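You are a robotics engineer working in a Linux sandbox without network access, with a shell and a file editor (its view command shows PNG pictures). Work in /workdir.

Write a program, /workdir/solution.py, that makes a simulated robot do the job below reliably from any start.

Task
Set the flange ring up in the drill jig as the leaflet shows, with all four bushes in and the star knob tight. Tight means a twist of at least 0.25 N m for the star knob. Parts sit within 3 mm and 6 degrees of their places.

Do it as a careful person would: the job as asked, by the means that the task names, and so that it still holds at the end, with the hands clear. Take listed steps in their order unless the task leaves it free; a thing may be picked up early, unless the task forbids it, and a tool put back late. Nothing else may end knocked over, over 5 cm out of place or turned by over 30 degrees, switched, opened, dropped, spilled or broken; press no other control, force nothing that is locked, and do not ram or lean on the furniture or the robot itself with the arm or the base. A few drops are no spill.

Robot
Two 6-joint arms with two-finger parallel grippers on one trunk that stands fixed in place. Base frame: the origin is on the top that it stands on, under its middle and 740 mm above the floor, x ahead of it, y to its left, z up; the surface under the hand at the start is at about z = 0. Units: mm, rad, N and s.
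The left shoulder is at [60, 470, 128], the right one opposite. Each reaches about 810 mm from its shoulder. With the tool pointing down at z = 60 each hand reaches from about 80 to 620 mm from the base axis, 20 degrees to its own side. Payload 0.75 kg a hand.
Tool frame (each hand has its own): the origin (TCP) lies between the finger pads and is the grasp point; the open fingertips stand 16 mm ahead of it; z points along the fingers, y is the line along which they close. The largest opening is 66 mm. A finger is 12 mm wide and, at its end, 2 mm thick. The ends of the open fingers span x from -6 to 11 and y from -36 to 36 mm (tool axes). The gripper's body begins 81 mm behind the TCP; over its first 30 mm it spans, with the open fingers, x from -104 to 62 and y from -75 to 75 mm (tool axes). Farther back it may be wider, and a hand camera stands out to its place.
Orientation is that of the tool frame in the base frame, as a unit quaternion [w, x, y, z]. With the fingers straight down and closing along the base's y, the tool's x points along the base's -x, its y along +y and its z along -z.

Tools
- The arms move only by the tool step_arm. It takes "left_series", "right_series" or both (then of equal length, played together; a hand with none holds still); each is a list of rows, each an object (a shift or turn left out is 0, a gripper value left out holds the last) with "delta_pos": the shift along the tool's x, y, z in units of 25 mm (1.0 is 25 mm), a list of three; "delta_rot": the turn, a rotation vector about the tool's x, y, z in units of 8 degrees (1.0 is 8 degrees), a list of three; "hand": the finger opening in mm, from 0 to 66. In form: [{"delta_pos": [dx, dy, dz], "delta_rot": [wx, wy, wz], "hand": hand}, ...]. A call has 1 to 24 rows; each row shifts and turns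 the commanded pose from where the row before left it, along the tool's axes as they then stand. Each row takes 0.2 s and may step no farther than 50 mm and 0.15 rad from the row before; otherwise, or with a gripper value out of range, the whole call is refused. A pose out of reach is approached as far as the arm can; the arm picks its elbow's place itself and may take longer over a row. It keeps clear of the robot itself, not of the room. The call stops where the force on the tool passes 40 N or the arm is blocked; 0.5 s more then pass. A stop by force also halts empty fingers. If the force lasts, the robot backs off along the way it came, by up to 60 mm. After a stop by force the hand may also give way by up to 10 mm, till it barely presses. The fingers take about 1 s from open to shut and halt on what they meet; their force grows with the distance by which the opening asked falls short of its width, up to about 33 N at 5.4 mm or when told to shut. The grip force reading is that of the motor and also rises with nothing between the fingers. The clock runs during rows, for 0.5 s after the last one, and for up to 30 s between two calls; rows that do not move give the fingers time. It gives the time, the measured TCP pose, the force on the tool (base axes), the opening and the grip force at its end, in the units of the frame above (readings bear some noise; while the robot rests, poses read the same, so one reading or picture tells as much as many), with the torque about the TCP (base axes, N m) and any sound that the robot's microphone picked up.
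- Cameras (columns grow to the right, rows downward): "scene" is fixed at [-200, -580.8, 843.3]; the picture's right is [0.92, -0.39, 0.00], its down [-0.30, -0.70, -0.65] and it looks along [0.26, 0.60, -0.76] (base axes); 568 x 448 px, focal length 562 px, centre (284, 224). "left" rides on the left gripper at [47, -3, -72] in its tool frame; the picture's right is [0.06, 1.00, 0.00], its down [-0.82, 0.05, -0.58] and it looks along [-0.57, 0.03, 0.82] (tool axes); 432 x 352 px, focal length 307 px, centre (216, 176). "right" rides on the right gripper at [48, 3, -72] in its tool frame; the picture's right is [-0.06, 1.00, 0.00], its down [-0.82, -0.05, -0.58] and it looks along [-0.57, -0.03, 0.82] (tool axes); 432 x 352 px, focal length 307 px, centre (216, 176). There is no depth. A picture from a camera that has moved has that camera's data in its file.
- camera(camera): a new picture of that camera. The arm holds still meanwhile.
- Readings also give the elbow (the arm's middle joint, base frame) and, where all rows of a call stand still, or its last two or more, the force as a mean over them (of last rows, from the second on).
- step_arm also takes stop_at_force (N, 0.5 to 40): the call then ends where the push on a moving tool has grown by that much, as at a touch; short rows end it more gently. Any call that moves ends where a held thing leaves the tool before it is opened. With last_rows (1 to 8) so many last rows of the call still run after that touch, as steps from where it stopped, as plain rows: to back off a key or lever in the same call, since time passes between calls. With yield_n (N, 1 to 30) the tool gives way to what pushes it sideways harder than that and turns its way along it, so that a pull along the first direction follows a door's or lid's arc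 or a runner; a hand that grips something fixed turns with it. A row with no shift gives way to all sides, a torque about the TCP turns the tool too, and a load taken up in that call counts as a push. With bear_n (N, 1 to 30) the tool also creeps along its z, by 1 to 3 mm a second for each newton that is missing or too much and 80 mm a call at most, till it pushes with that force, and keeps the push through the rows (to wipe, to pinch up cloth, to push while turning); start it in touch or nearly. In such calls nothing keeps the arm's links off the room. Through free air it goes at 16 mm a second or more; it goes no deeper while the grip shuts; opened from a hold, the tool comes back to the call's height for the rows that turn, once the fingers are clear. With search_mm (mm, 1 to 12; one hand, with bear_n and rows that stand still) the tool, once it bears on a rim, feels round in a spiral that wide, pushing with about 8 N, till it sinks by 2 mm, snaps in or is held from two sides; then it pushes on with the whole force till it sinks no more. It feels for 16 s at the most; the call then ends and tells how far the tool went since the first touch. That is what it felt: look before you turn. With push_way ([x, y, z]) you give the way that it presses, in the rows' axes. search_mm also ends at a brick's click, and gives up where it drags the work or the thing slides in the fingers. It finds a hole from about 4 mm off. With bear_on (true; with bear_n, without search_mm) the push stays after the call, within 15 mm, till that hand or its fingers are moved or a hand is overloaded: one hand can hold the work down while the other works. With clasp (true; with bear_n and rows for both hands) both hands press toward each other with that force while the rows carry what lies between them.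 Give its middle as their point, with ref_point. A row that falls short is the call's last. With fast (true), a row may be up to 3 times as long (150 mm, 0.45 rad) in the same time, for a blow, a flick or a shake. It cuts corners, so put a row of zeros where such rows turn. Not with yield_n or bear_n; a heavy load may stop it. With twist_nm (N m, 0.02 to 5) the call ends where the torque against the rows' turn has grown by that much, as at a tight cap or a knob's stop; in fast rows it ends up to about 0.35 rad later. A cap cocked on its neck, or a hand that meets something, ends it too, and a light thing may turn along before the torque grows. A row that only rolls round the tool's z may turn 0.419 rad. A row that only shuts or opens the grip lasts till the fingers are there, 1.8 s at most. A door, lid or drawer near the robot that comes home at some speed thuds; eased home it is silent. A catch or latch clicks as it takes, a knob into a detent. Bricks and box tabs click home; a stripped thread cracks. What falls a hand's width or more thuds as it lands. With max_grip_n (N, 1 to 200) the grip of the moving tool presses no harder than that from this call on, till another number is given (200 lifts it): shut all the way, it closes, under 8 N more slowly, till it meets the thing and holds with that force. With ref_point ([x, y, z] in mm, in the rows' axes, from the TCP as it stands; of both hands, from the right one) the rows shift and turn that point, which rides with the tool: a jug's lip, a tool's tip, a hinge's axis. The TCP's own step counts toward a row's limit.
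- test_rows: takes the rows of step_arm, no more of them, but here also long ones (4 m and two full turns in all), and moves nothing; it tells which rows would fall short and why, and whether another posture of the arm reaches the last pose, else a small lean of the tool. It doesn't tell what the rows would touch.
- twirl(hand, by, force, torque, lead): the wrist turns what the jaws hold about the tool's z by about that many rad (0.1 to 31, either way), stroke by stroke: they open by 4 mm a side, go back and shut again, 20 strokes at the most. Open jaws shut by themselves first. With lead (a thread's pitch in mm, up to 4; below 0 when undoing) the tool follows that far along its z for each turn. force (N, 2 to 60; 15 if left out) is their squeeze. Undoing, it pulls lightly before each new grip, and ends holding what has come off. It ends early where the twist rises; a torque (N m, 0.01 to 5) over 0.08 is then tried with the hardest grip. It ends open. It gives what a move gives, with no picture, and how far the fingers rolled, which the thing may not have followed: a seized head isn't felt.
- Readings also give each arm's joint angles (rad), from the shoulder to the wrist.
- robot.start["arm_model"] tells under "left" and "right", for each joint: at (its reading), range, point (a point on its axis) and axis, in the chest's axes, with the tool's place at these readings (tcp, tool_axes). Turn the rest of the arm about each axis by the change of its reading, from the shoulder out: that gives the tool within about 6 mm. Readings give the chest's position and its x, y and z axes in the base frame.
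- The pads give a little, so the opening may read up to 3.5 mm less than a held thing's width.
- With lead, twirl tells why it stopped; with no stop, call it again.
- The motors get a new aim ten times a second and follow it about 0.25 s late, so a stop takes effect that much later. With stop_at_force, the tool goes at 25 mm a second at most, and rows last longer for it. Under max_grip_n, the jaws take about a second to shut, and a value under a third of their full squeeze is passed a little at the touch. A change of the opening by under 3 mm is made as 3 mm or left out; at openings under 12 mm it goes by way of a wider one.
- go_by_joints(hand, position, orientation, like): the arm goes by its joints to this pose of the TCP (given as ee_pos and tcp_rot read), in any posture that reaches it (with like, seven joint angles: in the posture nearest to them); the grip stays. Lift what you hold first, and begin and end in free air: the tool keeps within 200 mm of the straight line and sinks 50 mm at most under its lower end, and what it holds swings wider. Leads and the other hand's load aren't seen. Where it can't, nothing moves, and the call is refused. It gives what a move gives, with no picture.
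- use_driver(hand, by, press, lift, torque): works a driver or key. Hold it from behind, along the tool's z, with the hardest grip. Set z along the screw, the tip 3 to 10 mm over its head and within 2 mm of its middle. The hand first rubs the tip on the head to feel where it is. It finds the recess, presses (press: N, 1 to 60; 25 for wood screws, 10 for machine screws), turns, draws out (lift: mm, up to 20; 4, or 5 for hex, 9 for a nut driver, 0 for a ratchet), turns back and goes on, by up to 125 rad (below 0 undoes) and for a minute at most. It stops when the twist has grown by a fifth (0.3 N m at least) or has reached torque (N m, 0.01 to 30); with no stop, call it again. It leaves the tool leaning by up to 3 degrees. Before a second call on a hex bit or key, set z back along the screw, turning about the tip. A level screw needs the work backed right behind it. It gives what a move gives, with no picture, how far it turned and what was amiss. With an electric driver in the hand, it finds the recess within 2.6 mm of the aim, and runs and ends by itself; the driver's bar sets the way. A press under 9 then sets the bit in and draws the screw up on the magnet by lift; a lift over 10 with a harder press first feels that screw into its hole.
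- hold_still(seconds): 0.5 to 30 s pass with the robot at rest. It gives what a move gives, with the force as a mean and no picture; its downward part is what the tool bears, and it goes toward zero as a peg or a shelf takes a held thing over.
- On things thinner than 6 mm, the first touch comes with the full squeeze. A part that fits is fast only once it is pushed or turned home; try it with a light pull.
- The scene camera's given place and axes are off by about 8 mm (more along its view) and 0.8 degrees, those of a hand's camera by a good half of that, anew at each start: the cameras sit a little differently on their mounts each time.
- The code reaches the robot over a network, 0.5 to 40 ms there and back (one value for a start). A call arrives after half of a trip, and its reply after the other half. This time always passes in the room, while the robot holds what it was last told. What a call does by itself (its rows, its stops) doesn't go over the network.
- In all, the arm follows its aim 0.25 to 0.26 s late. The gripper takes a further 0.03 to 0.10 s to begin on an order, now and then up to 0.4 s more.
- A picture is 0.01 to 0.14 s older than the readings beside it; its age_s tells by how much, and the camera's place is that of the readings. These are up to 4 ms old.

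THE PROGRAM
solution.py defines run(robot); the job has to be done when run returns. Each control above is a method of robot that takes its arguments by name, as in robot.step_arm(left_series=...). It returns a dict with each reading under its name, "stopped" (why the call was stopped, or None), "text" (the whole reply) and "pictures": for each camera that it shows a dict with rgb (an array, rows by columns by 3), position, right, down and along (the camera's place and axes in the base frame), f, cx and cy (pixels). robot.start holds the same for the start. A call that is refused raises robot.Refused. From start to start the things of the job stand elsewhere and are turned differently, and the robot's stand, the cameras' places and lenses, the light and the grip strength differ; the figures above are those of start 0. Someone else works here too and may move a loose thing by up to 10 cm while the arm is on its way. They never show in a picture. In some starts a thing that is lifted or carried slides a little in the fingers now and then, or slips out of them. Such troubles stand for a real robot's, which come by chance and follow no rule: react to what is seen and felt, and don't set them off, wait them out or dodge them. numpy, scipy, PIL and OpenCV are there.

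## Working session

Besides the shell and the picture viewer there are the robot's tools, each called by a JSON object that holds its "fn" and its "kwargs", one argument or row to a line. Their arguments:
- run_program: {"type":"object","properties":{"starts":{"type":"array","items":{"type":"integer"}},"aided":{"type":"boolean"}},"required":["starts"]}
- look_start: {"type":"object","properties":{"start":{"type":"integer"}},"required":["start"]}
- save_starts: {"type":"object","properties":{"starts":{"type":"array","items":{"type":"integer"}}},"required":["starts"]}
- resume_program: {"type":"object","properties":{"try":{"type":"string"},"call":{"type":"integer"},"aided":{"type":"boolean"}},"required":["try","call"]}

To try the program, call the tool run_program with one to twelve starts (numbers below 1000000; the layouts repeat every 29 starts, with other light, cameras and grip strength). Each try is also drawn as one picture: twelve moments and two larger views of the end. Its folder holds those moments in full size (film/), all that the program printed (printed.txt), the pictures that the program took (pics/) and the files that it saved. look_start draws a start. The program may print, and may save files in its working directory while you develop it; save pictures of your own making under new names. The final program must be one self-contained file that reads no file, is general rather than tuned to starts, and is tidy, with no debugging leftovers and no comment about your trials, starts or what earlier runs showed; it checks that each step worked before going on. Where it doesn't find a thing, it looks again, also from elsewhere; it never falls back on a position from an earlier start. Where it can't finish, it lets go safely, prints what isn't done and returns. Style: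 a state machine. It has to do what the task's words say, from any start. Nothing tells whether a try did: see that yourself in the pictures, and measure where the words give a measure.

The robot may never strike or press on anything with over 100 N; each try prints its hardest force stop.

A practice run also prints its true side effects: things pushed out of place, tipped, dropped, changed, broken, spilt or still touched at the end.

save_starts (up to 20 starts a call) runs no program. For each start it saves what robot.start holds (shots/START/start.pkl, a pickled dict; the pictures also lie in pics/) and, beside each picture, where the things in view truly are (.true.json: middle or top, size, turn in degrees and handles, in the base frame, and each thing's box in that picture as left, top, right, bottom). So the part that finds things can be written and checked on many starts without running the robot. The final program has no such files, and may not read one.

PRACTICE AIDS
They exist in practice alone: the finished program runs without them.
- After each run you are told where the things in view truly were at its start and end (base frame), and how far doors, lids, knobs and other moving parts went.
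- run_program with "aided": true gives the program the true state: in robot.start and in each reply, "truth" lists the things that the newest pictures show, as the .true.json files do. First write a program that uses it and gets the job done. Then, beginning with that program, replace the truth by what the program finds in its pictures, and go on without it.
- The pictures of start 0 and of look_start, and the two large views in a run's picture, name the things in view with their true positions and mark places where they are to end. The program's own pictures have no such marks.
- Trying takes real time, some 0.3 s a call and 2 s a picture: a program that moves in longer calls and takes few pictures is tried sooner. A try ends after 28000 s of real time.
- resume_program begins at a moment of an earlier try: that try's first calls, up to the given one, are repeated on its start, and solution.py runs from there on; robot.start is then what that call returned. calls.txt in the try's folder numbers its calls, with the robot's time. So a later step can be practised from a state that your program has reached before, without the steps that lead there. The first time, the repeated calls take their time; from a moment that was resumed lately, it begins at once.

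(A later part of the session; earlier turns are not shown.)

{"fn": "run_program", "kwargs": {
  "starts": [60000,60001,60002,60003,60004,60005,60006,60007,60008,60009,60010,60011]
}}

```text
start 60000: the program ran to its end; ended at 923 s after 531 calls; force stops 0; side effects: none; picture: runs/039_start60000/film.png
truly, at the start (base frame, mm): jig base middle [145.0, -47.0, 47.0], turned 90.0 degrees; rest button middle [283.0, -237.0, 17.0], turned 75.0 degrees; rest button middle [296.0, -191.0, 17.0], turned 75.0 degrees; rest button middle [309.0, -144.0, 17.0], turned 75.0 degrees; centring boss middle [133.0, -204.0, 25.0], turned 98.0 degrees; flange ring middle [11.0, -274.0, 8.0], turned 87.0 degrees; bush plate middle [29.0, 210.0, 14.0], turned 120.0 degrees; drill bush middle [264.0, 134.0, 18.0], turned 99.0 degrees; drill bush middle [257.0, 182.0, 18.0], turned 99.0 degrees; drill bush middle [249.0, 229.0, 18.0], turned 99.0 degrees; thrust collar middle [258.0, 41.0, 6.0], turned 59.0 degrees; star knob middle [160.0, 232.0, 14.0], turned 111.0 degrees; button stand middle [296.0, -191.0, 8.0], turned 75.0 degrees; bush stand middle [253.0, 205.0, 8.0], turned 99.0 degrees
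truly, at the end (base frame, mm): jig base middle [145.0, -47.0, 47.0], turned 90.0 degrees; flange ring middle [145.0, -60.0, 36.0], turned 69.0 degrees; bush plate middle [145.0, -44.0, 58.0], turned 89.0 degrees; drill bush middle [117.0, -31.0, 57.0], turned 99.0 degrees; drill bush middle [116.0, -88.0, 57.0], turned -173.0 degrees; drill bush middle [172.0, -89.0, 57.0], turned -78.0 degrees; drill bush middle [173.0, -32.0, 57.0], turned 12.0 degrees; thrust collar middle [145.0, -60.0, 78.0], turned 87.0 degrees; star knob middle [145.0, -60.0, 98.0], turned -108.0 degrees; bush stand middle [253.0, 206.0, 8.0], turned 99.0 degrees; button stand middle [295.0, -192.0, 8.0], turned 75.0 degrees
The flange ring is set up and the star knob is tight.

start 60001: the program ran to its end; ended at 1015 s after 593 calls; force stops 0; side effects: none; picture: runs/039_start60001/film.png
truly, at the start (base frame, mm): jig base middle [155.0, 47.0, 47.0], turned -90.0 degrees; rest button middle [52.0, 333.0, 17.0], turned -103.0 degrees; rest button middle [41.0, 286.0, 17.0], turned -103.0 degrees; rest button middle [31.0, 240.0, 17.0], turned -103.0 degrees; centring boss middle [164.0, 194.0, 25.0], turned -85.0 degrees; flange ring middle [262.0, 366.0, 8.0], turned -90.0 degrees; bush plate middle [279.0, -181.0, 14.0], turned -74.0 degrees; drill bush middle [78.0, -167.0, 18.0], turned -92.0 degrees; drill bush middle [76.0, -215.0, 18.0], turned -92.0 degrees; drill bush middle [74.0, -263.0, 18.0], turned -92.0 degrees; drill bush middle [73.0, -311.0, 18.0], turned -92.0 degrees; thrust collar middle [169.0, -130.0, 6.0], turned -64.0 degrees; star knob middle [148.0, -248.0, 14.0], turned -79.0 degrees; leaflet middle [485.0, 124.0, 133.0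], turned -91.0 degrees; bush stand middle [75.0, -239.0, 8.0], turned -92.0 degrees
truly, at the end (base frame, mm): jig base middle [155.0, 48.0, 47.0], turned -90.0 degrees; flange ring middle [155.0, 61.0, 36.0], turned -144.0 degrees; bush plate middle [154.0, 45.0, 58.0], turned -90.0 degrees; drill bush middle [126.0, 32.0, 57.0], turned -127.0 degrees; drill bush middle [126.0, 89.0, 57.0], turned 142.0 degrees; drill bush middle [182.0, 89.0, 57.0], turned 45.0 degrees; drill bush middle [182.0, 33.0, 57.0], turned -46.0 degrees; thrust collar middle [155.0, 61.0, 78.0], turned -46.0 degrees; star knob middle [155.0, 61.0, 98.0], turned 76.0 degrees; button stand middle [41.0, 288.0, 8.0], turned -103.0 degrees; bush stand middle [75.0, -239.0, 8.0], turned -92.0 degrees; leaflet middle [485.0, 124.0, 133.0], turned -91.0 degrees
The flange ring is set up and the star knob is tight.

start 60002: the program ran to its end; ended at 1089 s after 615 calls; force stops 0; side effects: none; picture: runs/039_start60002/film.png
truly, at the start (base frame, mm): jig base middle [145.0, 53.0, 47.0], turned 90.0 degrees; rest button middle [278.0, -193.0, 17.0], turned 87.0 degrees; rest button middle [281.0, -145.0, 17.0], turned 87.0 degrees; rest button middle [284.0, -97.0, 17.0], turned 87.0 degrees; centring boss middle [144.0, -168.0, 25.0], turned 83.0 degrees; flange ring middle [7.0, -277.0, 8.0], turned 82.0 degrees; bush plate middle [34.0, 289.0, 14.0], turned 84.0 degrees; drill bush middle [291.0, 103.0, 18.0], turned 95.0 degrees; drill bush middle [287.0, 151.0, 18.0], turned 95.0 degrees; drill bush middle [282.0, 199.0, 18.0], turned 95.0 degrees; drill bush middle [278.0, 247.0, 18.0], turned 95.0 degrees; thrust collar middle [141.0, 200.0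, 6.0], turned 95.0 degrees; star knob middle [227.0, 396.0, 14.0], turned 123.0 degrees; bush stand middle [285.0, 175.0, 8.0], turned 95.0 degrees; button stand middle [281.0, -145.0, 8.0], turned 87.0 degrees
truly, at the end (base frame, mm): jig base middle [143.0, 58.0, 47.0], turned 89.0 degrees; rest button middle [164.0, 8.0, 17.0], turned 141.0 degrees; flange ring middle [143.0, 44.0, 36.0], turned 71.0 degrees; bush plate middle [144.0, 60.0, 58.0], turned 90.0 degrees; drill bush middle [115.0, 73.0, 57.0], turned 106.0 degrees; drill bush middle [115.0, 16.0, 57.0], turned 11.0 degrees; drill bush middle [172.0, 16.0, 57.0], turned 67.0 degrees; drill bush middle [172.0, 72.0, 57.0], turned 18.0 degrees; thrust collar middle [143.0, 44.0, 78.0], turned 82.0 degrees; star knob middle [143.0, 45.0, 98.0], turned -145.0 degrees; bush stand middle [284.0, 177.0, 8.0], turned 95.0 degrees; button stand middle [281.0, -145.0, 8.0], turned 87.0 degrees
The flange ring is set up and the star knob is tight.

start 60003: the program ran to its end; ended at 834 s after 498 calls; force stops 0; side effects: none; picture: runs/039_start60003/film.png
truly, at the start (base frame, mm): jig base middle [155.0, 47.0, 47.0], turned -90.0 degrees; rest button middle [41.0, 256.0, 17.0], turned -95.0 degrees; rest button middle [37.0, 208.0, 17.0], turned -95.0 degrees; rest button middle [32.0, 161.0, 17.0], turned -95.0 degrees; centring boss middle [175.0, 257.0, 25.0], turned -85.0 degrees; flange ring middle [286.0, 258.0, 8.0], turned -90.0 degrees; bush plate middle [242.0, -161.0, 14.0], turned -91.0 degrees; drill bush middle [38.0, -103.0, 18.0], turned -105.0 degrees; drill bush middle [26.0, -149.0, 18.0], turned -105.0 degrees; drill bush middle [14.0, -196.0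, 18.0], turned -105.0 degrees; drill bush middle [1.0, -242.0, 18.0], turned -105.0 degrees; thrust collar middle [138.0, -121.0, 6.0], turned -69.0 degrees; star knob middle [164.0, -290.0, 14.0], turned -72.0 degrees
truly, at the end (base frame, mm): jig base middle [155.0, 50.0, 47.0], turned -89.0 degrees; rest button middle [134.0, 27.0, 17.0], turned 66.0 degrees; flange ring middle [155.0, 64.0, 36.0], turned -148.0 degrees; bush plate middle [155.0, 47.0, 58.0], turned -88.0 degrees; drill bush middle [127.0, 34.0, 57.0], turned -125.0 degrees; drill bush middle [125.0, 90.0, 57.0], turned 144.0 degrees; drill bush middle [182.0, 92.0, 57.0], turned -123.0 degrees; drill bush middle [183.0, 36.0, 57.0], turned -72.0 degrees; thrust collar middle [155.0, 63.0, 78.0], turned -55.0 degrees; star knob middle [155.0, 63.0, 98.0], turned 105.0 degrees; button stand middle [37.0, 209.0, 8.0], turned -95.0 degrees; bush stand middle [20.0, -174.0, 8.0], turned -105.0 degrees; leaflet middle [441.0, -32.0, 133.0], turned -86.0 degrees
The flange ring is set up and the star knob is tight.

start 60004: the program ran to its end; ended at 823 s after 480 calls; force stops 0; side effects: none; picture: runs/039_start60004/film.png
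truly, at the start (base frame, mm): jig base middle [155.0, 47.0, 47.0], turned -90.0 degrees; rest button middle [-17.0, 225.0, 17.0], turned -65.0 degrees; rest button middle [3.0, 182.0, 17.0], turned -65.0 degrees; rest button middle [24.0, 139.0, 17.0], turned -65.0 degrees; centring boss middle [154.0, 233.0, 25.0], turned -67.0 degrees; flange ring middle [280.0, 229.0, 8.0], turned -91.0 degrees; bush plate middle [264.0, -162.0, 14.0], turned -60.0 degrees; drill bush middle [18.0, -107.0, 18.0], turned -97.0 degrees; drill bush middle [12.0, -154.0, 18.0], turned -97.0 degrees; drill bush middle [7.0, -202.0, 18.0], turned -97.0 degrees; drill bush middle [1.0, -250.0, 18.0], turned -97.0 degrees; thrust collar middle [269.0, -29.0, 6.0], turned -112.0 degrees; star knob middle [138.0, -191.0, 14.0], turned -114.0 degrees; leaflet middle [494.0, 144.0, 133.0], turned -88.0 degrees
truly, at the end (base frame, mm): jig base middle [155.0, 46.0, 47.0], turned -90.0 degrees; flange ring middle [155.0, 59.0, 36.0], turned -139.0 degrees; bush plate middle [155.0, 44.0, 58.0], turned -90.0 degrees; drill bush middle [127.0, 31.0, 57.0], turned -115.0 degrees; drill bush middle [127.0, 88.0, 57.0], turned 158.0 degrees; drill bush middle [183.0, 88.0, 57.0], turned 36.0 degrees; drill bush middle [183.0, 31.0, 57.0], turned -64.0 degrees; thrust collar middle [155.0, 60.0, 78.0], turned -67.0 degrees; star knob middle [155.0, 59.0, 98.0], turned 35.0 degrees; leaflet middle [494.0, 144.0, 133.0], turned -88.0 degrees; bush stand middle [9.0, -178.0, 8.0], turned -97.0 degrees; button stand middle [3.0, 183.0, 8.0], turned -64.0 degrees
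The flange ring is set up and the star knob is tight.

start 60005: the program ran to its end; ended at 853 s after 494 calls; force stops 0; side effects: none; picture: runs/039_start60005/film.png
truly, at the start (base frame, mm): jig base middle [145.0, -47.0, 47.0], turned 90.0 degrees; rest button middle [313.0, -264.0, 17.0], turned 118.0 degrees; rest button middle [290.0, -222.0, 17.0], turned 118.0 degrees; rest button middle [267.0, -180.0, 17.0], turned 118.0 degrees; centring boss middle [157.0, -185.0, 25.0], turned 85.0 degrees; flange ring middle [27.0, -251.0, 8.0], turned 73.0 degrees; bush plate middle [23.0, 166.0, 14.0], turned 99.0 degrees; drill bush middle [303.0, 95.0, 18.0], turned 118.0 degrees; drill bush middle [280.0, 137.0, 18.0], turned 118.0 degrees; drill bush middle [258.0, 180.0, 18.0], turned 118.0 degrees; drill bush middle [235.0, 222.0, 18.0], turned 118.0 degrees; thrust collar middle [142.0, 151.0, 6.0], turned 89.0 degrees; star knob middle [154.0, 251.0, 14.0], turned 97.0 degrees; bush stand middle [269.0, 159.0, 8.0], turned 118.0 degrees; button stand middle [290.0, -222.0, 8.0], turned 118.0 degrees
truly, at the end (base frame, mm): jig base middle [145.0, -47.0, 47.0], turned 90.0 degrees; flange ring middle [145.0, -61.0, 36.0], turned 55.0 degrees; bush plate middle [145.0, -44.0, 58.0], turned 90.0 degrees; drill bush middle [116.0, -32.0, 57.0], turned 120.0 degrees; drill bush middle [116.0, -88.0, 57.0], turned -138.0 degrees; drill bush middle [173.0, -33.0, 57.0], turned 37.0 degrees; thrust collar middle [145.0, -60.0, 78.0], turned 68.0 degrees; star knob middle [145.0, -60.0, 98.0], turned -122.0 degrees; button stand middle [291.0, -223.0, 8.0], turned 118.0 degrees; bush stand middle [269.0, 159.0, 8.0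], turned 118.0 degrees
The flange ring is set up and the star knob is tight.

start 60006: the program ran to its end; ended at 924 s after 533 calls; force stops 0; side effects: none; picture: runs/039_start60006/film.png
truly, at the start (base frame, mm): jig base middle [155.0, 47.0, 47.0], turned -90.0 degrees; rest button middle [42.0, 252.0, 17.0], turned -112.0 degrees; rest button middle [24.0, 208.0, 17.0], turned -112.0 degrees; centring boss middle [145.0, 237.0, 25.0], turned -85.0 degrees; flange ring middle [285.0, 299.0, 8.0], turned -66.0 degrees; bush plate middle [250.0, -137.0, 14.0], turned -70.0 degrees; drill bush middle [68.0, -130.0, 18.0], turned -112.0 degrees; drill bush middle [51.0, -175.0, 18.0], turned -112.0 degrees; drill bush middle [33.0, -219.0, 18.0], turned -112.0 degrees; drill bush middle [15.0, -264.0, 18.0], turned -112.0 degrees; thrust collar middle [141.0, -136.0, 6.0], turned -86.0 degrees; star knob middle [255.0, -273.0, 14.0], turned -75.0 degrees; leaflet middle [480.0, -17.0, 133.0], turned -98.0 degrees; bush stand middle [42.0, -197.0, 8.0], turned -112.0 degrees; button stand middle [42.0, 252.0, 8.0], turned -112.0 degrees
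truly, at the end (base frame, mm): jig base middle [155.0, 48.0, 47.0], turned -90.0 degrees; flange ring middle [154.0, 62.0, 36.0], turned -117.0 degrees; bush plate middle [155.0, 45.0, 58.0], turned -90.0 degrees; drill bush middle [127.0, 33.0, 57.0], turned -142.0 degrees; drill bush middle [127.0, 90.0, 57.0], turned 119.0 degrees; drill bush middle [183.0, 89.0, 57.0], turned 36.0 degrees; drill bush middle [183.0, 33.0, 57.0], turned -80.0 degrees; thrust collar middle [154.0, 61.0, 78.0], turned -139.0 degrees; star knob middle [155.0, 61.0, 98.0], turned 99.0 degrees; button stand middle [41.0, 253.0, 8.0], turned -112.0 degrees; bush stand middle [42.0, -198.0, 8.0], turned -112.0 degrees
The flange ring is set up and the star knob is tight.

start 60007: the program ran to its end; ended at 845 s after 491 calls; force stops 0; side effects: none; picture: runs/039_start60007/film.png
truly, at the start (base frame, mm): jig base middle [145.0, -47.0, 47.0], turned 90.0 degrees; rest button middle [274.0, -256.0, 17.0], turned 116.0 degrees; rest button middle [253.0, -212.0, 17.0], turned 116.0 degrees; rest button middle [232.0, -169.0, 17.0], turned 116.0 degrees; centring boss middle [63.0, -181.0, 25.0], turned 100.0 degrees; flange ring middle [28.0, -300.0, 8.0], turned 97.0 degrees; bush plate middle [21.0, 195.0, 14.0], turned 106.0 degrees; drill bush middle [304.0, 99.0, 18.0], turned 102.0 degrees; drill bush middle [294.0, 146.0, 18.0], turned 102.0 degrees; drill bush middle [284.0, 193.0, 18.0], turned 102.0 degrees; drill bush middle [274.0, 240.0, 18.0], turned 102.0 degrees; thrust collar middle [157.0, 183.0, 6.0], turned 114.0 degrees; button stand middle [253.0, -212.0, 8.0], turned 116.0 degrees; bush stand middle [289.0, 169.0, 8.0],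 turned 102.0 degrees
truly, at the end (base frame, mm): jig base middle [145.0, -47.0, 47.0], turned 90.0 degrees; rest button middle [166.0, -24.0, 17.0], turned -85.0 degrees; flange ring middle [145.0, -61.0, 36.0], turned 85.0 degrees; bush plate middle [145.0, -44.0, 58.0], turned 90.0 degrees; drill bush middle [116.0, -32.0, 57.0], turned 115.0 degrees; drill bush middle [117.0, -88.0, 57.0], turned -158.0 degrees; drill bush middle [173.0, -89.0, 57.0], turned -62.0 degrees; drill bush middle [173.0, -32.0, 57.0], turned 19.0 degrees; thrust collar middle [145.0, -60.0, 78.0], turned 99.0 degrees; star knob middle [145.0, -60.0, 98.0], turned -128.0 degrees; button stand middle [253.0, -212.0, 8.0], turned 116.0 degrees; bush stand middle [289.0, 171.0, 8.0], turned 102.0 degrees
The flange ring is set up and the star knob is tight.

start 60008: the program ran to its end; ended at 866 s after 504 calls; force stops 0; side effects: none; picture: runs/039_start60008/film.png
truly, at the start (base frame, mm): jig base middle [145.0, -47.0, 47.0], turned 90.0 degrees; rest button middle [217.0, -297.0, 17.0], turned 76.0 degrees; rest button middle [229.0, -250.0, 17.0], turned 76.0 degrees; rest button middle [240.0, -204.0, 17.0], turned 76.0 degrees; centring boss middle [-4.0, -102.0, 25.0], turned 92.0 degrees; flange ring middle [8.0, -305.0, 8.0], turned 98.0 degrees; bush plate middle [29.0, 172.0, 14.0], turned 117.0 degrees; drill bush middle [279.0, 94.0, 18.0], turned 99.0 degrees; drill bush middle [271.0, 141.0, 18.0], turned 99.0 degrees; thrust collar middle [202.0, 92.0, 6.0], turned 56.0 degrees; star knob middle [225.0, 275.0, 14.0], turned 126.0 degrees; bush stand middle [283.0, 70.0, 8.0], turned 99.0 degrees; button stand middle [229.0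, -250.0, 8.0], turned 76.0 degrees
truly, at the end (base frame, mm): jig base middle [145.0, -47.0, 47.0], turned 90.0 degrees; bush plate middle [145.0, -44.0, 58.0], turned 90.0 degrees; drill bush middle [117.0, -32.0, 57.0], turned 114.0 degrees; drill bush middle [117.0, -89.0, 57.0], turned 95.0 degrees; drill bush middle [174.0, -88.0, 57.0], turned -66.0 degrees; drill bush middle [173.0, -32.0, 57.0], turned 22.0 degrees; thrust collar middle [145.0, -60.0, 78.0], turned 44.0 degrees; star knob middle [145.0, -60.0, 98.0], turned -106.0 degrees; button stand middle [229.0, -250.0, 8.0], turned 76.0 degrees; bush stand middle [283.0, 72.0, 8.0], turned 100.0 degrees
The flange ring is set up and the star knob is tight.

start 60009: the program ran to its end; ended at 931 s after 538 calls; force stops 0; side effects: none; picture: runs/039_start60009/film.png
truly, at the start (base frame, mm): jig base middle [145.0, -47.0, 47.0], turned 90.0 degrees; rest button middle [317.0, -219.0, 17.0], turned 127.0 degrees; rest button middle [289.0, -181.0, 17.0], turned 127.0 degrees; rest button middle [260.0, -142.0, 17.0], turned 127.0 degrees; centring boss middle [157.0, -211.0, 25.0], turned 107.0 degrees; flange ring middle [8.0, -257.0, 8.0], turned 78.0 degrees; bush plate middle [33.0, 167.0, 14.0], turned 98.0 degrees; drill bush middle [264.0, 14.0, 18.0], turned 69.0 degrees; drill bush middle [282.0, 58.0, 18.0], turned 69.0 degrees; drill bush middle [299.0, 103.0, 18.0], turned 69.0 degrees; drill bush middle [317.0, 148.0, 18.0], turned 69.0 degrees; thrust collar middle [167.0, 79.0, 6.0], turned 122.0 degrees; star knob middle [225.0, 235.0, 14.0], turned 95.0 degrees; bush stand middle [291.0, 81.0, 8.0], turned 69.0 degrees; button stand middle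 [289.0, -181.0, 8.0], turned 127.0 degrees
truly, at the end (base frame, mm): jig base middle [145.0, -47.0, 47.0], turned 90.0 degrees; flange ring middle [145.0, -60.0, 36.0], turned 60.0 degrees; bush plate middle [145.0, -44.0, 58.0], turned 90.0 degrees; drill bush middle [117.0, -32.0, 57.0], turned 89.0 degrees; drill bush middle [118.0, -88.0, 57.0], turned 56.0 degrees; drill bush middle [174.0, -88.0, 57.0], turned -79.0 degrees; drill bush middle [174.0, -31.0, 57.0], turned 87.0 degrees; thrust collar middle [145.0, -60.0, 78.0], turned 125.0 degrees; star knob middle [145.0, -60.0, 98.0], turned -141.0 degrees; button stand middle [288.0, -181.0, 8.0], turned 127.0 degrees; bush stand middle [292.0, 79.0, 8.0], turned 69.0 degrees
The flange ring is set up and the star knob is tight.

start 60010: the program ran to its end; ended at 858 s after 502 calls; force stops 0; side effects: none; picture: runs/039_start60010/film.png
truly, at the start (base frame, mm): jig base middle [145.0, -47.0, 47.0], turned 90.0 degrees; rest button middle [246.0, -287.0, 17.0], turned 76.0 degrees; rest button middle [257.0, -240.0, 17.0], turned 76.0 degrees; rest button middle [268.0, -193.0, 17.0], turned 76.0 degrees; centring boss middle [138.0, -237.0, 25.0], turned 112.0 degrees; flange ring middle [20.0, -236.0, 8.0], turned 74.0 degrees; bush plate middle [19.0, 179.0, 14.0], turned 111.0 degrees; drill bush middle [269.0, 17.0, 18.0], turned 90.0 degrees; drill bush middle [269.0, 65.0, 18.0], turned 90.0 degrees; drill bush middle [268.0, 113.0, 18.0], turned 90.0 degrees; thrust collar middle [148.0, 172.0, 6.0], turned 87.0 degrees; star knob middle [199.0, 297.0, 14.0], turned 87.0 degrees; bush stand middle [268.0, 89.0, 8.0], turned 90.0 degrees; button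 stand middle [257.0, -240.0, 8.0], turned 76.0 degrees
truly, at the end (base frame, mm): jig base middle [145.0, -47.0, 47.0], turned 90.0 degrees; flange ring middle [145.0, -61.0, 36.0], turned 54.0 degrees; bush plate middle [144.0, -44.0, 58.0], turned 89.0 degrees; drill bush middle [116.0, -31.0, 57.0], turned 106.0 degrees; drill bush middle [116.0, -88.0, 57.0], turned 78.0 degrees; drill bush middle [172.0, -89.0, 57.0], turned -82.0 degrees; drill bush middle [173.0, -33.0, 57.0], turned 16.0 degrees; thrust collar middle [145.0, -60.0, 78.0], turned 75.0 degrees; star knob middle [145.0, -60.0, 98.0], turned -154.0 degrees; button stand middle [256.0, -241.0, 8.0], turned 76.0 degrees; bush stand middle [268.0, 89.0, 8.0], turned 90.0 degrees
The flange ring is set up and the star knob is tight.

start 60011: the program ran to its end; ended at 907 s after 516 calls; force stops 0; side effects: none; picture: runs/039_start60011/film.png
truly, at the start (base frame, mm): jig base middle [155.0, 47.0, 47.0], turned -90.0 degrees; rest button middle [-12.0, 196.0, 17.0], turned -75.0 degrees; rest button middle [0.0, 149.0, 17.0], turned -75.0 degrees; rest button middle [12.0, 103.0, 17.0], turned -75.0 degrees; centring boss middle [151.0, 274.0, 25.0], turned -120.0 degrees; flange ring middle [288.0, 330.0, 8.0], turned -97.0 degrees; bush plate middle [239.0, -220.0, 14.0], turned -93.0 degrees; drill bush middle [54.0, -96.0, 18.0], turned -116.0 degrees; drill bush middle [33.0, -139.0, 18.0], turned -116.0 degrees; drill bush middle [13.0, -182.0, 18.0], turned -116.0 degrees; drill bush middle [-8.0, -225.0, 18.0], turned -116.0 degrees; thrust collar middle [131.0, -117.0, 6.0], turned -93.0 degrees; star knob middle [115.0, -306.0, 14.0], turned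 -115.0 degrees
truly, at the end (base frame, mm): jig base middle [154.0, 50.0, 47.0], turned -90.0 degrees; flange ring middle [154.0, 63.0, 36.0], turned -153.0 degrees; bush plate middle [154.0, 47.0, 58.0], turned -90.0 degrees; drill bush middle [126.0, 35.0, 57.0], turned -142.0 degrees; drill bush middle [126.0, 91.0, 57.0], turned 133.0 degrees; drill bush middle [182.0, 91.0, 57.0], turned 37.0 degrees; drill bush middle [182.0, 35.0, 57.0], turned -92.0 degrees; thrust collar middle [154.0, 63.0, 78.0], turned -74.0 degrees; star knob middle [154.0, 63.0, 98.0], turned 42.0 degrees; bush stand middle [24.0, -160.0, 8.0], turned -115.0 degrees; button stand middle [1.0, 151.0, 8.0], turned -75.0 degrees
The flange ring is set up and the star knob is tight.
```

```bash
cd /workdir; md5sum solution.py; ls runs | tail -15; cat dev/up.py; cat dev/uz.py
```

```text
337f33db5da4c989ebd4d0ebcf16bead  solution.py
038_start40021
038_start40022
038_start40023
039_start60000
039_start60001
039_start60002
039_start60003
039_start60004
039_start60005
039_start60006
039_start60007
039_start60008
039_start60009
039_start60010
039_start60011
# unaided pictures: up.py cols scale run idx... [run idx...]  (idx = position in the list of hand pictures; a:b ranges)
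import sys,glob,json,cv2,numpy as np,os
cols,sc=int(sys.argv[1]),float(sys.argv[2]);out=[]
for a in sys.argv[3:]:
    if '_' in a: run=a;P=sorted((p for p in glob.glob(f'/workdir/runs/{run}/pics/*.png') if 'scene' not in p),key=lambda p:int(os.path.basename(p).split('_')[0]));continue
    for p in (P[slice(*[int(x) if x else None for x in a.split(':')])] if ':' in a else [P[int(a)]]):
        im=cv2.imread(p);j=json.load(open(p[:-3]+'json'))
        for m in json.loads(os.environ.get('MARK','[]')):
            d=np.subtract(m,j['position']);z=d@j['along']
            if z>0: cv2.drawMarker(im,(int(d@j['right']/z*j['f']+j['cx']),int(d@j['down']/z*j['f']+j['cy'])),(255,0,255),0,14,2)
        im=cv2.resize(im,None,fx=sc,fy=sc,interpolation=cv2.INTER_AREA)
        cv2.putText(im,f"{run.split('start')[1]}:{os.path.basename(p)[:5]} z{j['position'][2]:.0f}",(2,12),0,.4,(0,255,255));out.append(im)
while len(out)%cols: out.append(out[0]*0)
cv2.imwrite('/workdir/tmp/a.png',np.vstack([np.hstack(out[i:i+cols]) for i in range(0,len(out),cols)]))
import sys,glob,json,os
for run in sys.argv[1:]:
    P=sorted((p for p in glob.glob(f'{run}/pics/*.json') if 'scene' not in p),key=lambda p:int(os.path.basename(p).split('_')[0]))
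    Z=[json.load(open(p))['position'][2] for p in P]
    print(run[-5:],len(P),' '.join(f'{i}:{z:.0f}' for i,z in enumerate(Z) if z>212 and 11<i<len(P)-3))
```

```bash
cd /workdir; export OMP_NUM_THREADS=1; python3 dev/uz.py runs/039_*; for d in runs/039_*; do echo == $d; cat $d/printed.txt; done
```

```text
60000 122 35:220 36:222 37:225 38:256 45:233 46:226 47:220 106:233 107:217
60001 134 36:231 37:214 39:251 46:223 47:216 60:224 61:222 62:220 63:256 70:212 74:222 89:212 104:222 118:240
60002 141 15:228 16:223 17:222 18:258 36:221 44:224 55:236 56:228 57:222 59:223 67:226 71:216 110:288 111:309 112:308 113:316 114:310 121:213 124:235 125:218 128:217
60003 110 36:231 37:225 38:217 50:214 95:233 96:214
60004 109 36:230 37:224 38:216 50:213 54:219 96:238 97:213
60005 112 36:229 37:223 38:214 50:219 85:215 95:235 96:213
60006 121 26:220 37:226 38:222 39:214 55:219 56:219 64:220 72:216 80:217 88:220 96:220 97:219 104:237 105:222
60007 114 36:226 37:220 54:218 76:216 84:218 98:233
60008 113 36:232 37:226 38:219 50:213 54:219 83:219 97:230 98:212
60009 124 19:222 27:221 35:223 39:233 40:225 41:218 43:222 54:213 58:224 59:224 67:224 68:226 76:225 84:220 92:225 100:223 107:238 108:225 109:218
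60010 113 36:224 37:214 50:216 54:219 83:221 94:215 97:234
60011 114 36:231 37:225 38:216 40:223 48:221 52:216 70:219 98:240
== runs/039_start60000
The flange ring is set up and the star knob is tight.
== runs/039_start60001
The flange ring is set up and the star knob is tight.
== runs/039_start60002
The flange ring is set up and the star knob is tight.
== runs/039_start60003
The flange ring is set up and the star knob is tight.
== runs/039_start60004
The flange ring is set up and the star knob is tight.
== runs/039_start60005
The flange ring is set up and the star knob is tight.
== runs/039_start60006
The flange ring is set up and the star knob is tight.
== runs/039_start60007
The flange ring is set up and the star knob is tight.
== runs/039_start60008
The flange ring is set up and the star knob is tight.
== runs/039_start60009
The flange ring is set up and the star knob is tight.
== runs/039_start60010
The flange ring is set up and the star knob is tight.
== runs/039_start60011
The flange ring is set up and the star knob is tight.
```

```bash
cd /workdir; export OMP_NUM_THREADS=1; A=""; for s in 60000 60001 60002 60003 60004 60005 60006 60007 60008 60009 60010 60011; do A="$A 039_start$s -2:"; done; python3 dev/up.py 6 0.7 $A; ls runs/039_start60005 runs/039_start60005/film
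```

```text
runs/039_start60005:
calls.txt
film
film.png
pics
printed.txt
solution.py

runs/039_start60005/film:
00_0s.png
01_28s.png
02_78s.png
03_112s.png
04_145s.png
05_209s.png
06_259s.png
07_367s.png
08_454s.png
09_561s.png
10_778s.png
11_853s.png
```

View /workdir/tmp/a.png

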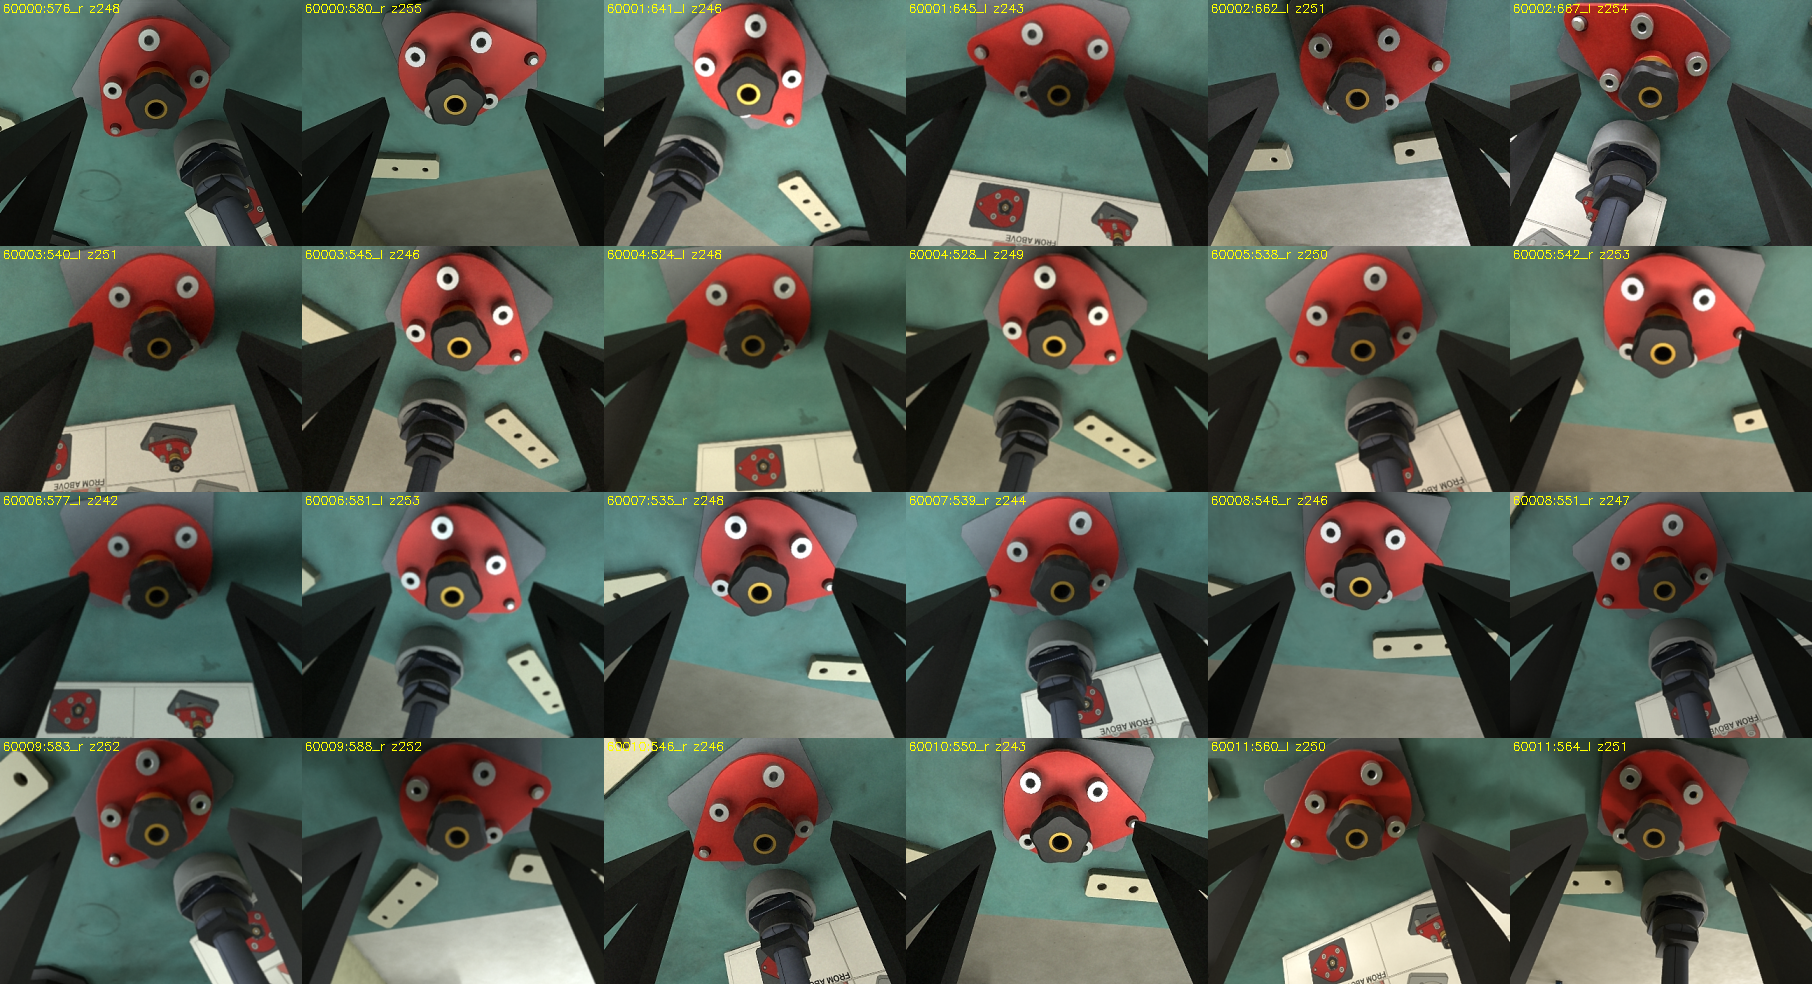

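```bash
cd /workdir; export OMP_NUM_THREADS=1; python3 dev/up.py 4 1.0 039_start60005 85 86 87 88 96 97 -2:
```

```text
(no output)
```

View /workdir/tmp/a.png

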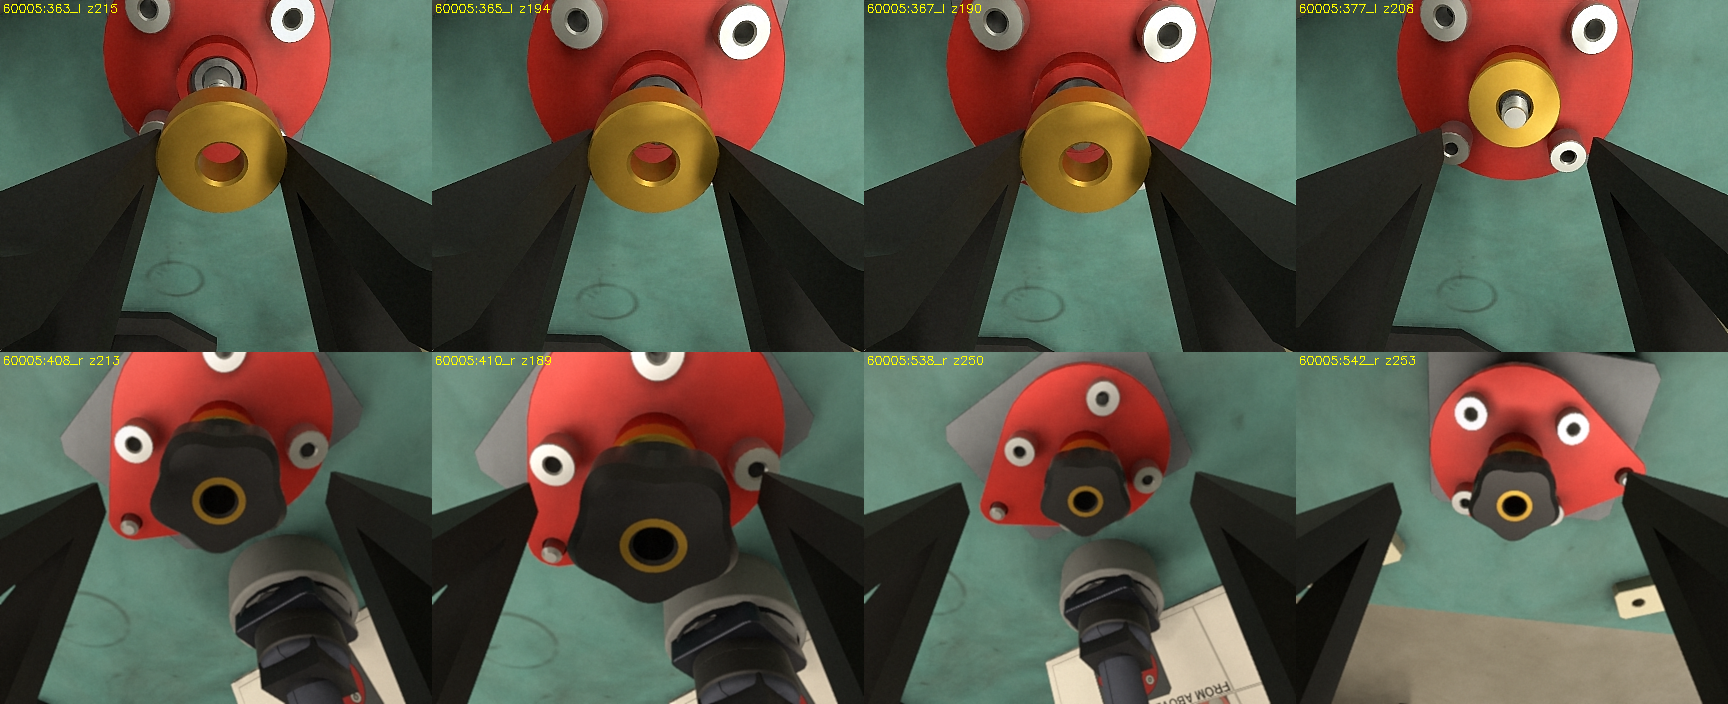

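```bash
cd /workdir; export OMP_NUM_THREADS=1; python3 dev/up.py 8 0.52 039_start60000 33:49 039_start60001 34:50 58:74
```

```text
(no output)
```

View /workdir/tmp/a.png

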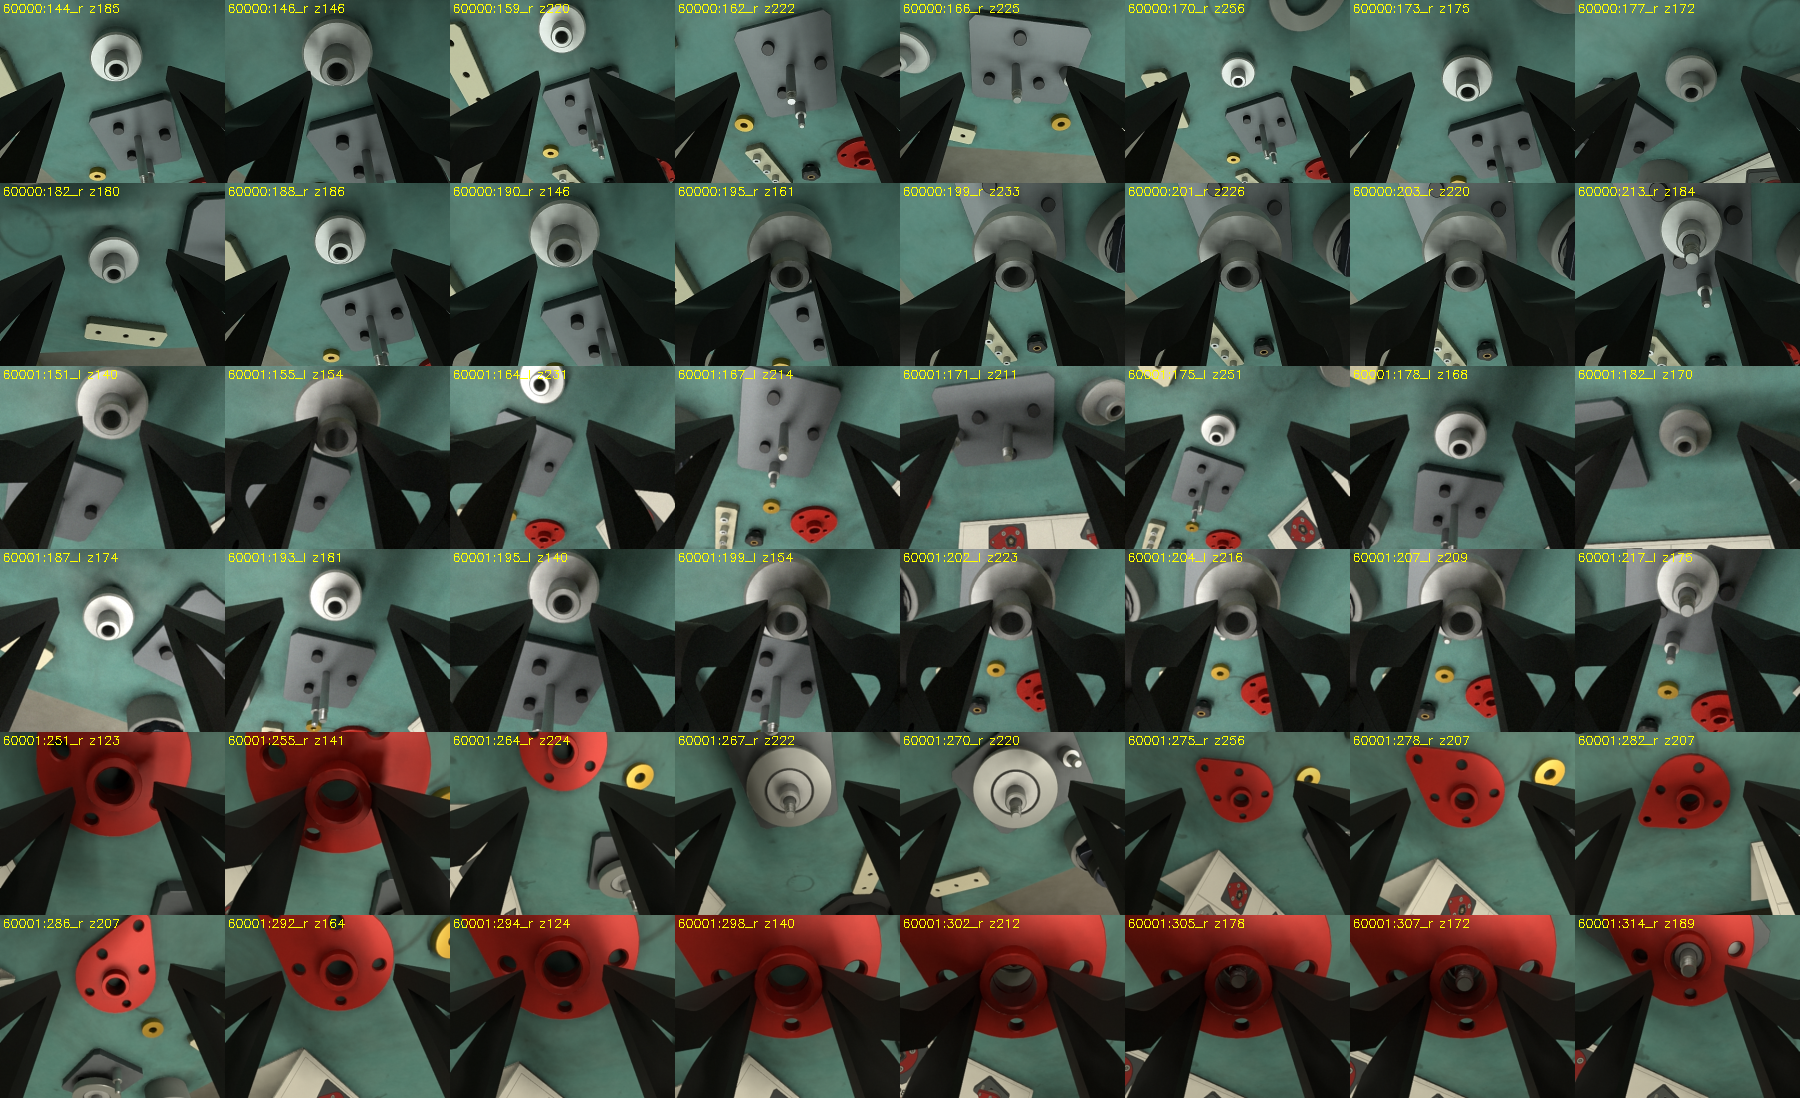

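```bash
cd /workdir; export OMP_NUM_THREADS=1; python3 dev/up.py 8 0.52 039_start60002 12:24 104:128 039_start60009 38:44 039_start60011 36:42; sed -n 144,160p runs/039_start60000/calls.txt | cut -c1-260; echo; grep -il "left the\|leaves\|thud\|slid" runs/039_*/calls.txt; grep -i "left the\|leaves\|thud\|slid" runs/039_*/calls.txt | cut -c1-300
```

```text
144 257.7 s step_arm
145 257.7 s camera
146 257.9 s test_rows
147 263.3 s step_arm
148 264.4 s step_arm
149 264.5 s camera
150 264.6 s test_rows
151 270.0 s step_arm
152 274.2 s step_arm
153 274.2 s camera
154 279.2 s test_rows
155 279.3 s test_rows
156 284.8 s step_arm
157 285.9 s step_arm
158 285.9 s camera
159 287.9 s step_arm
160 287.9 s camera
```

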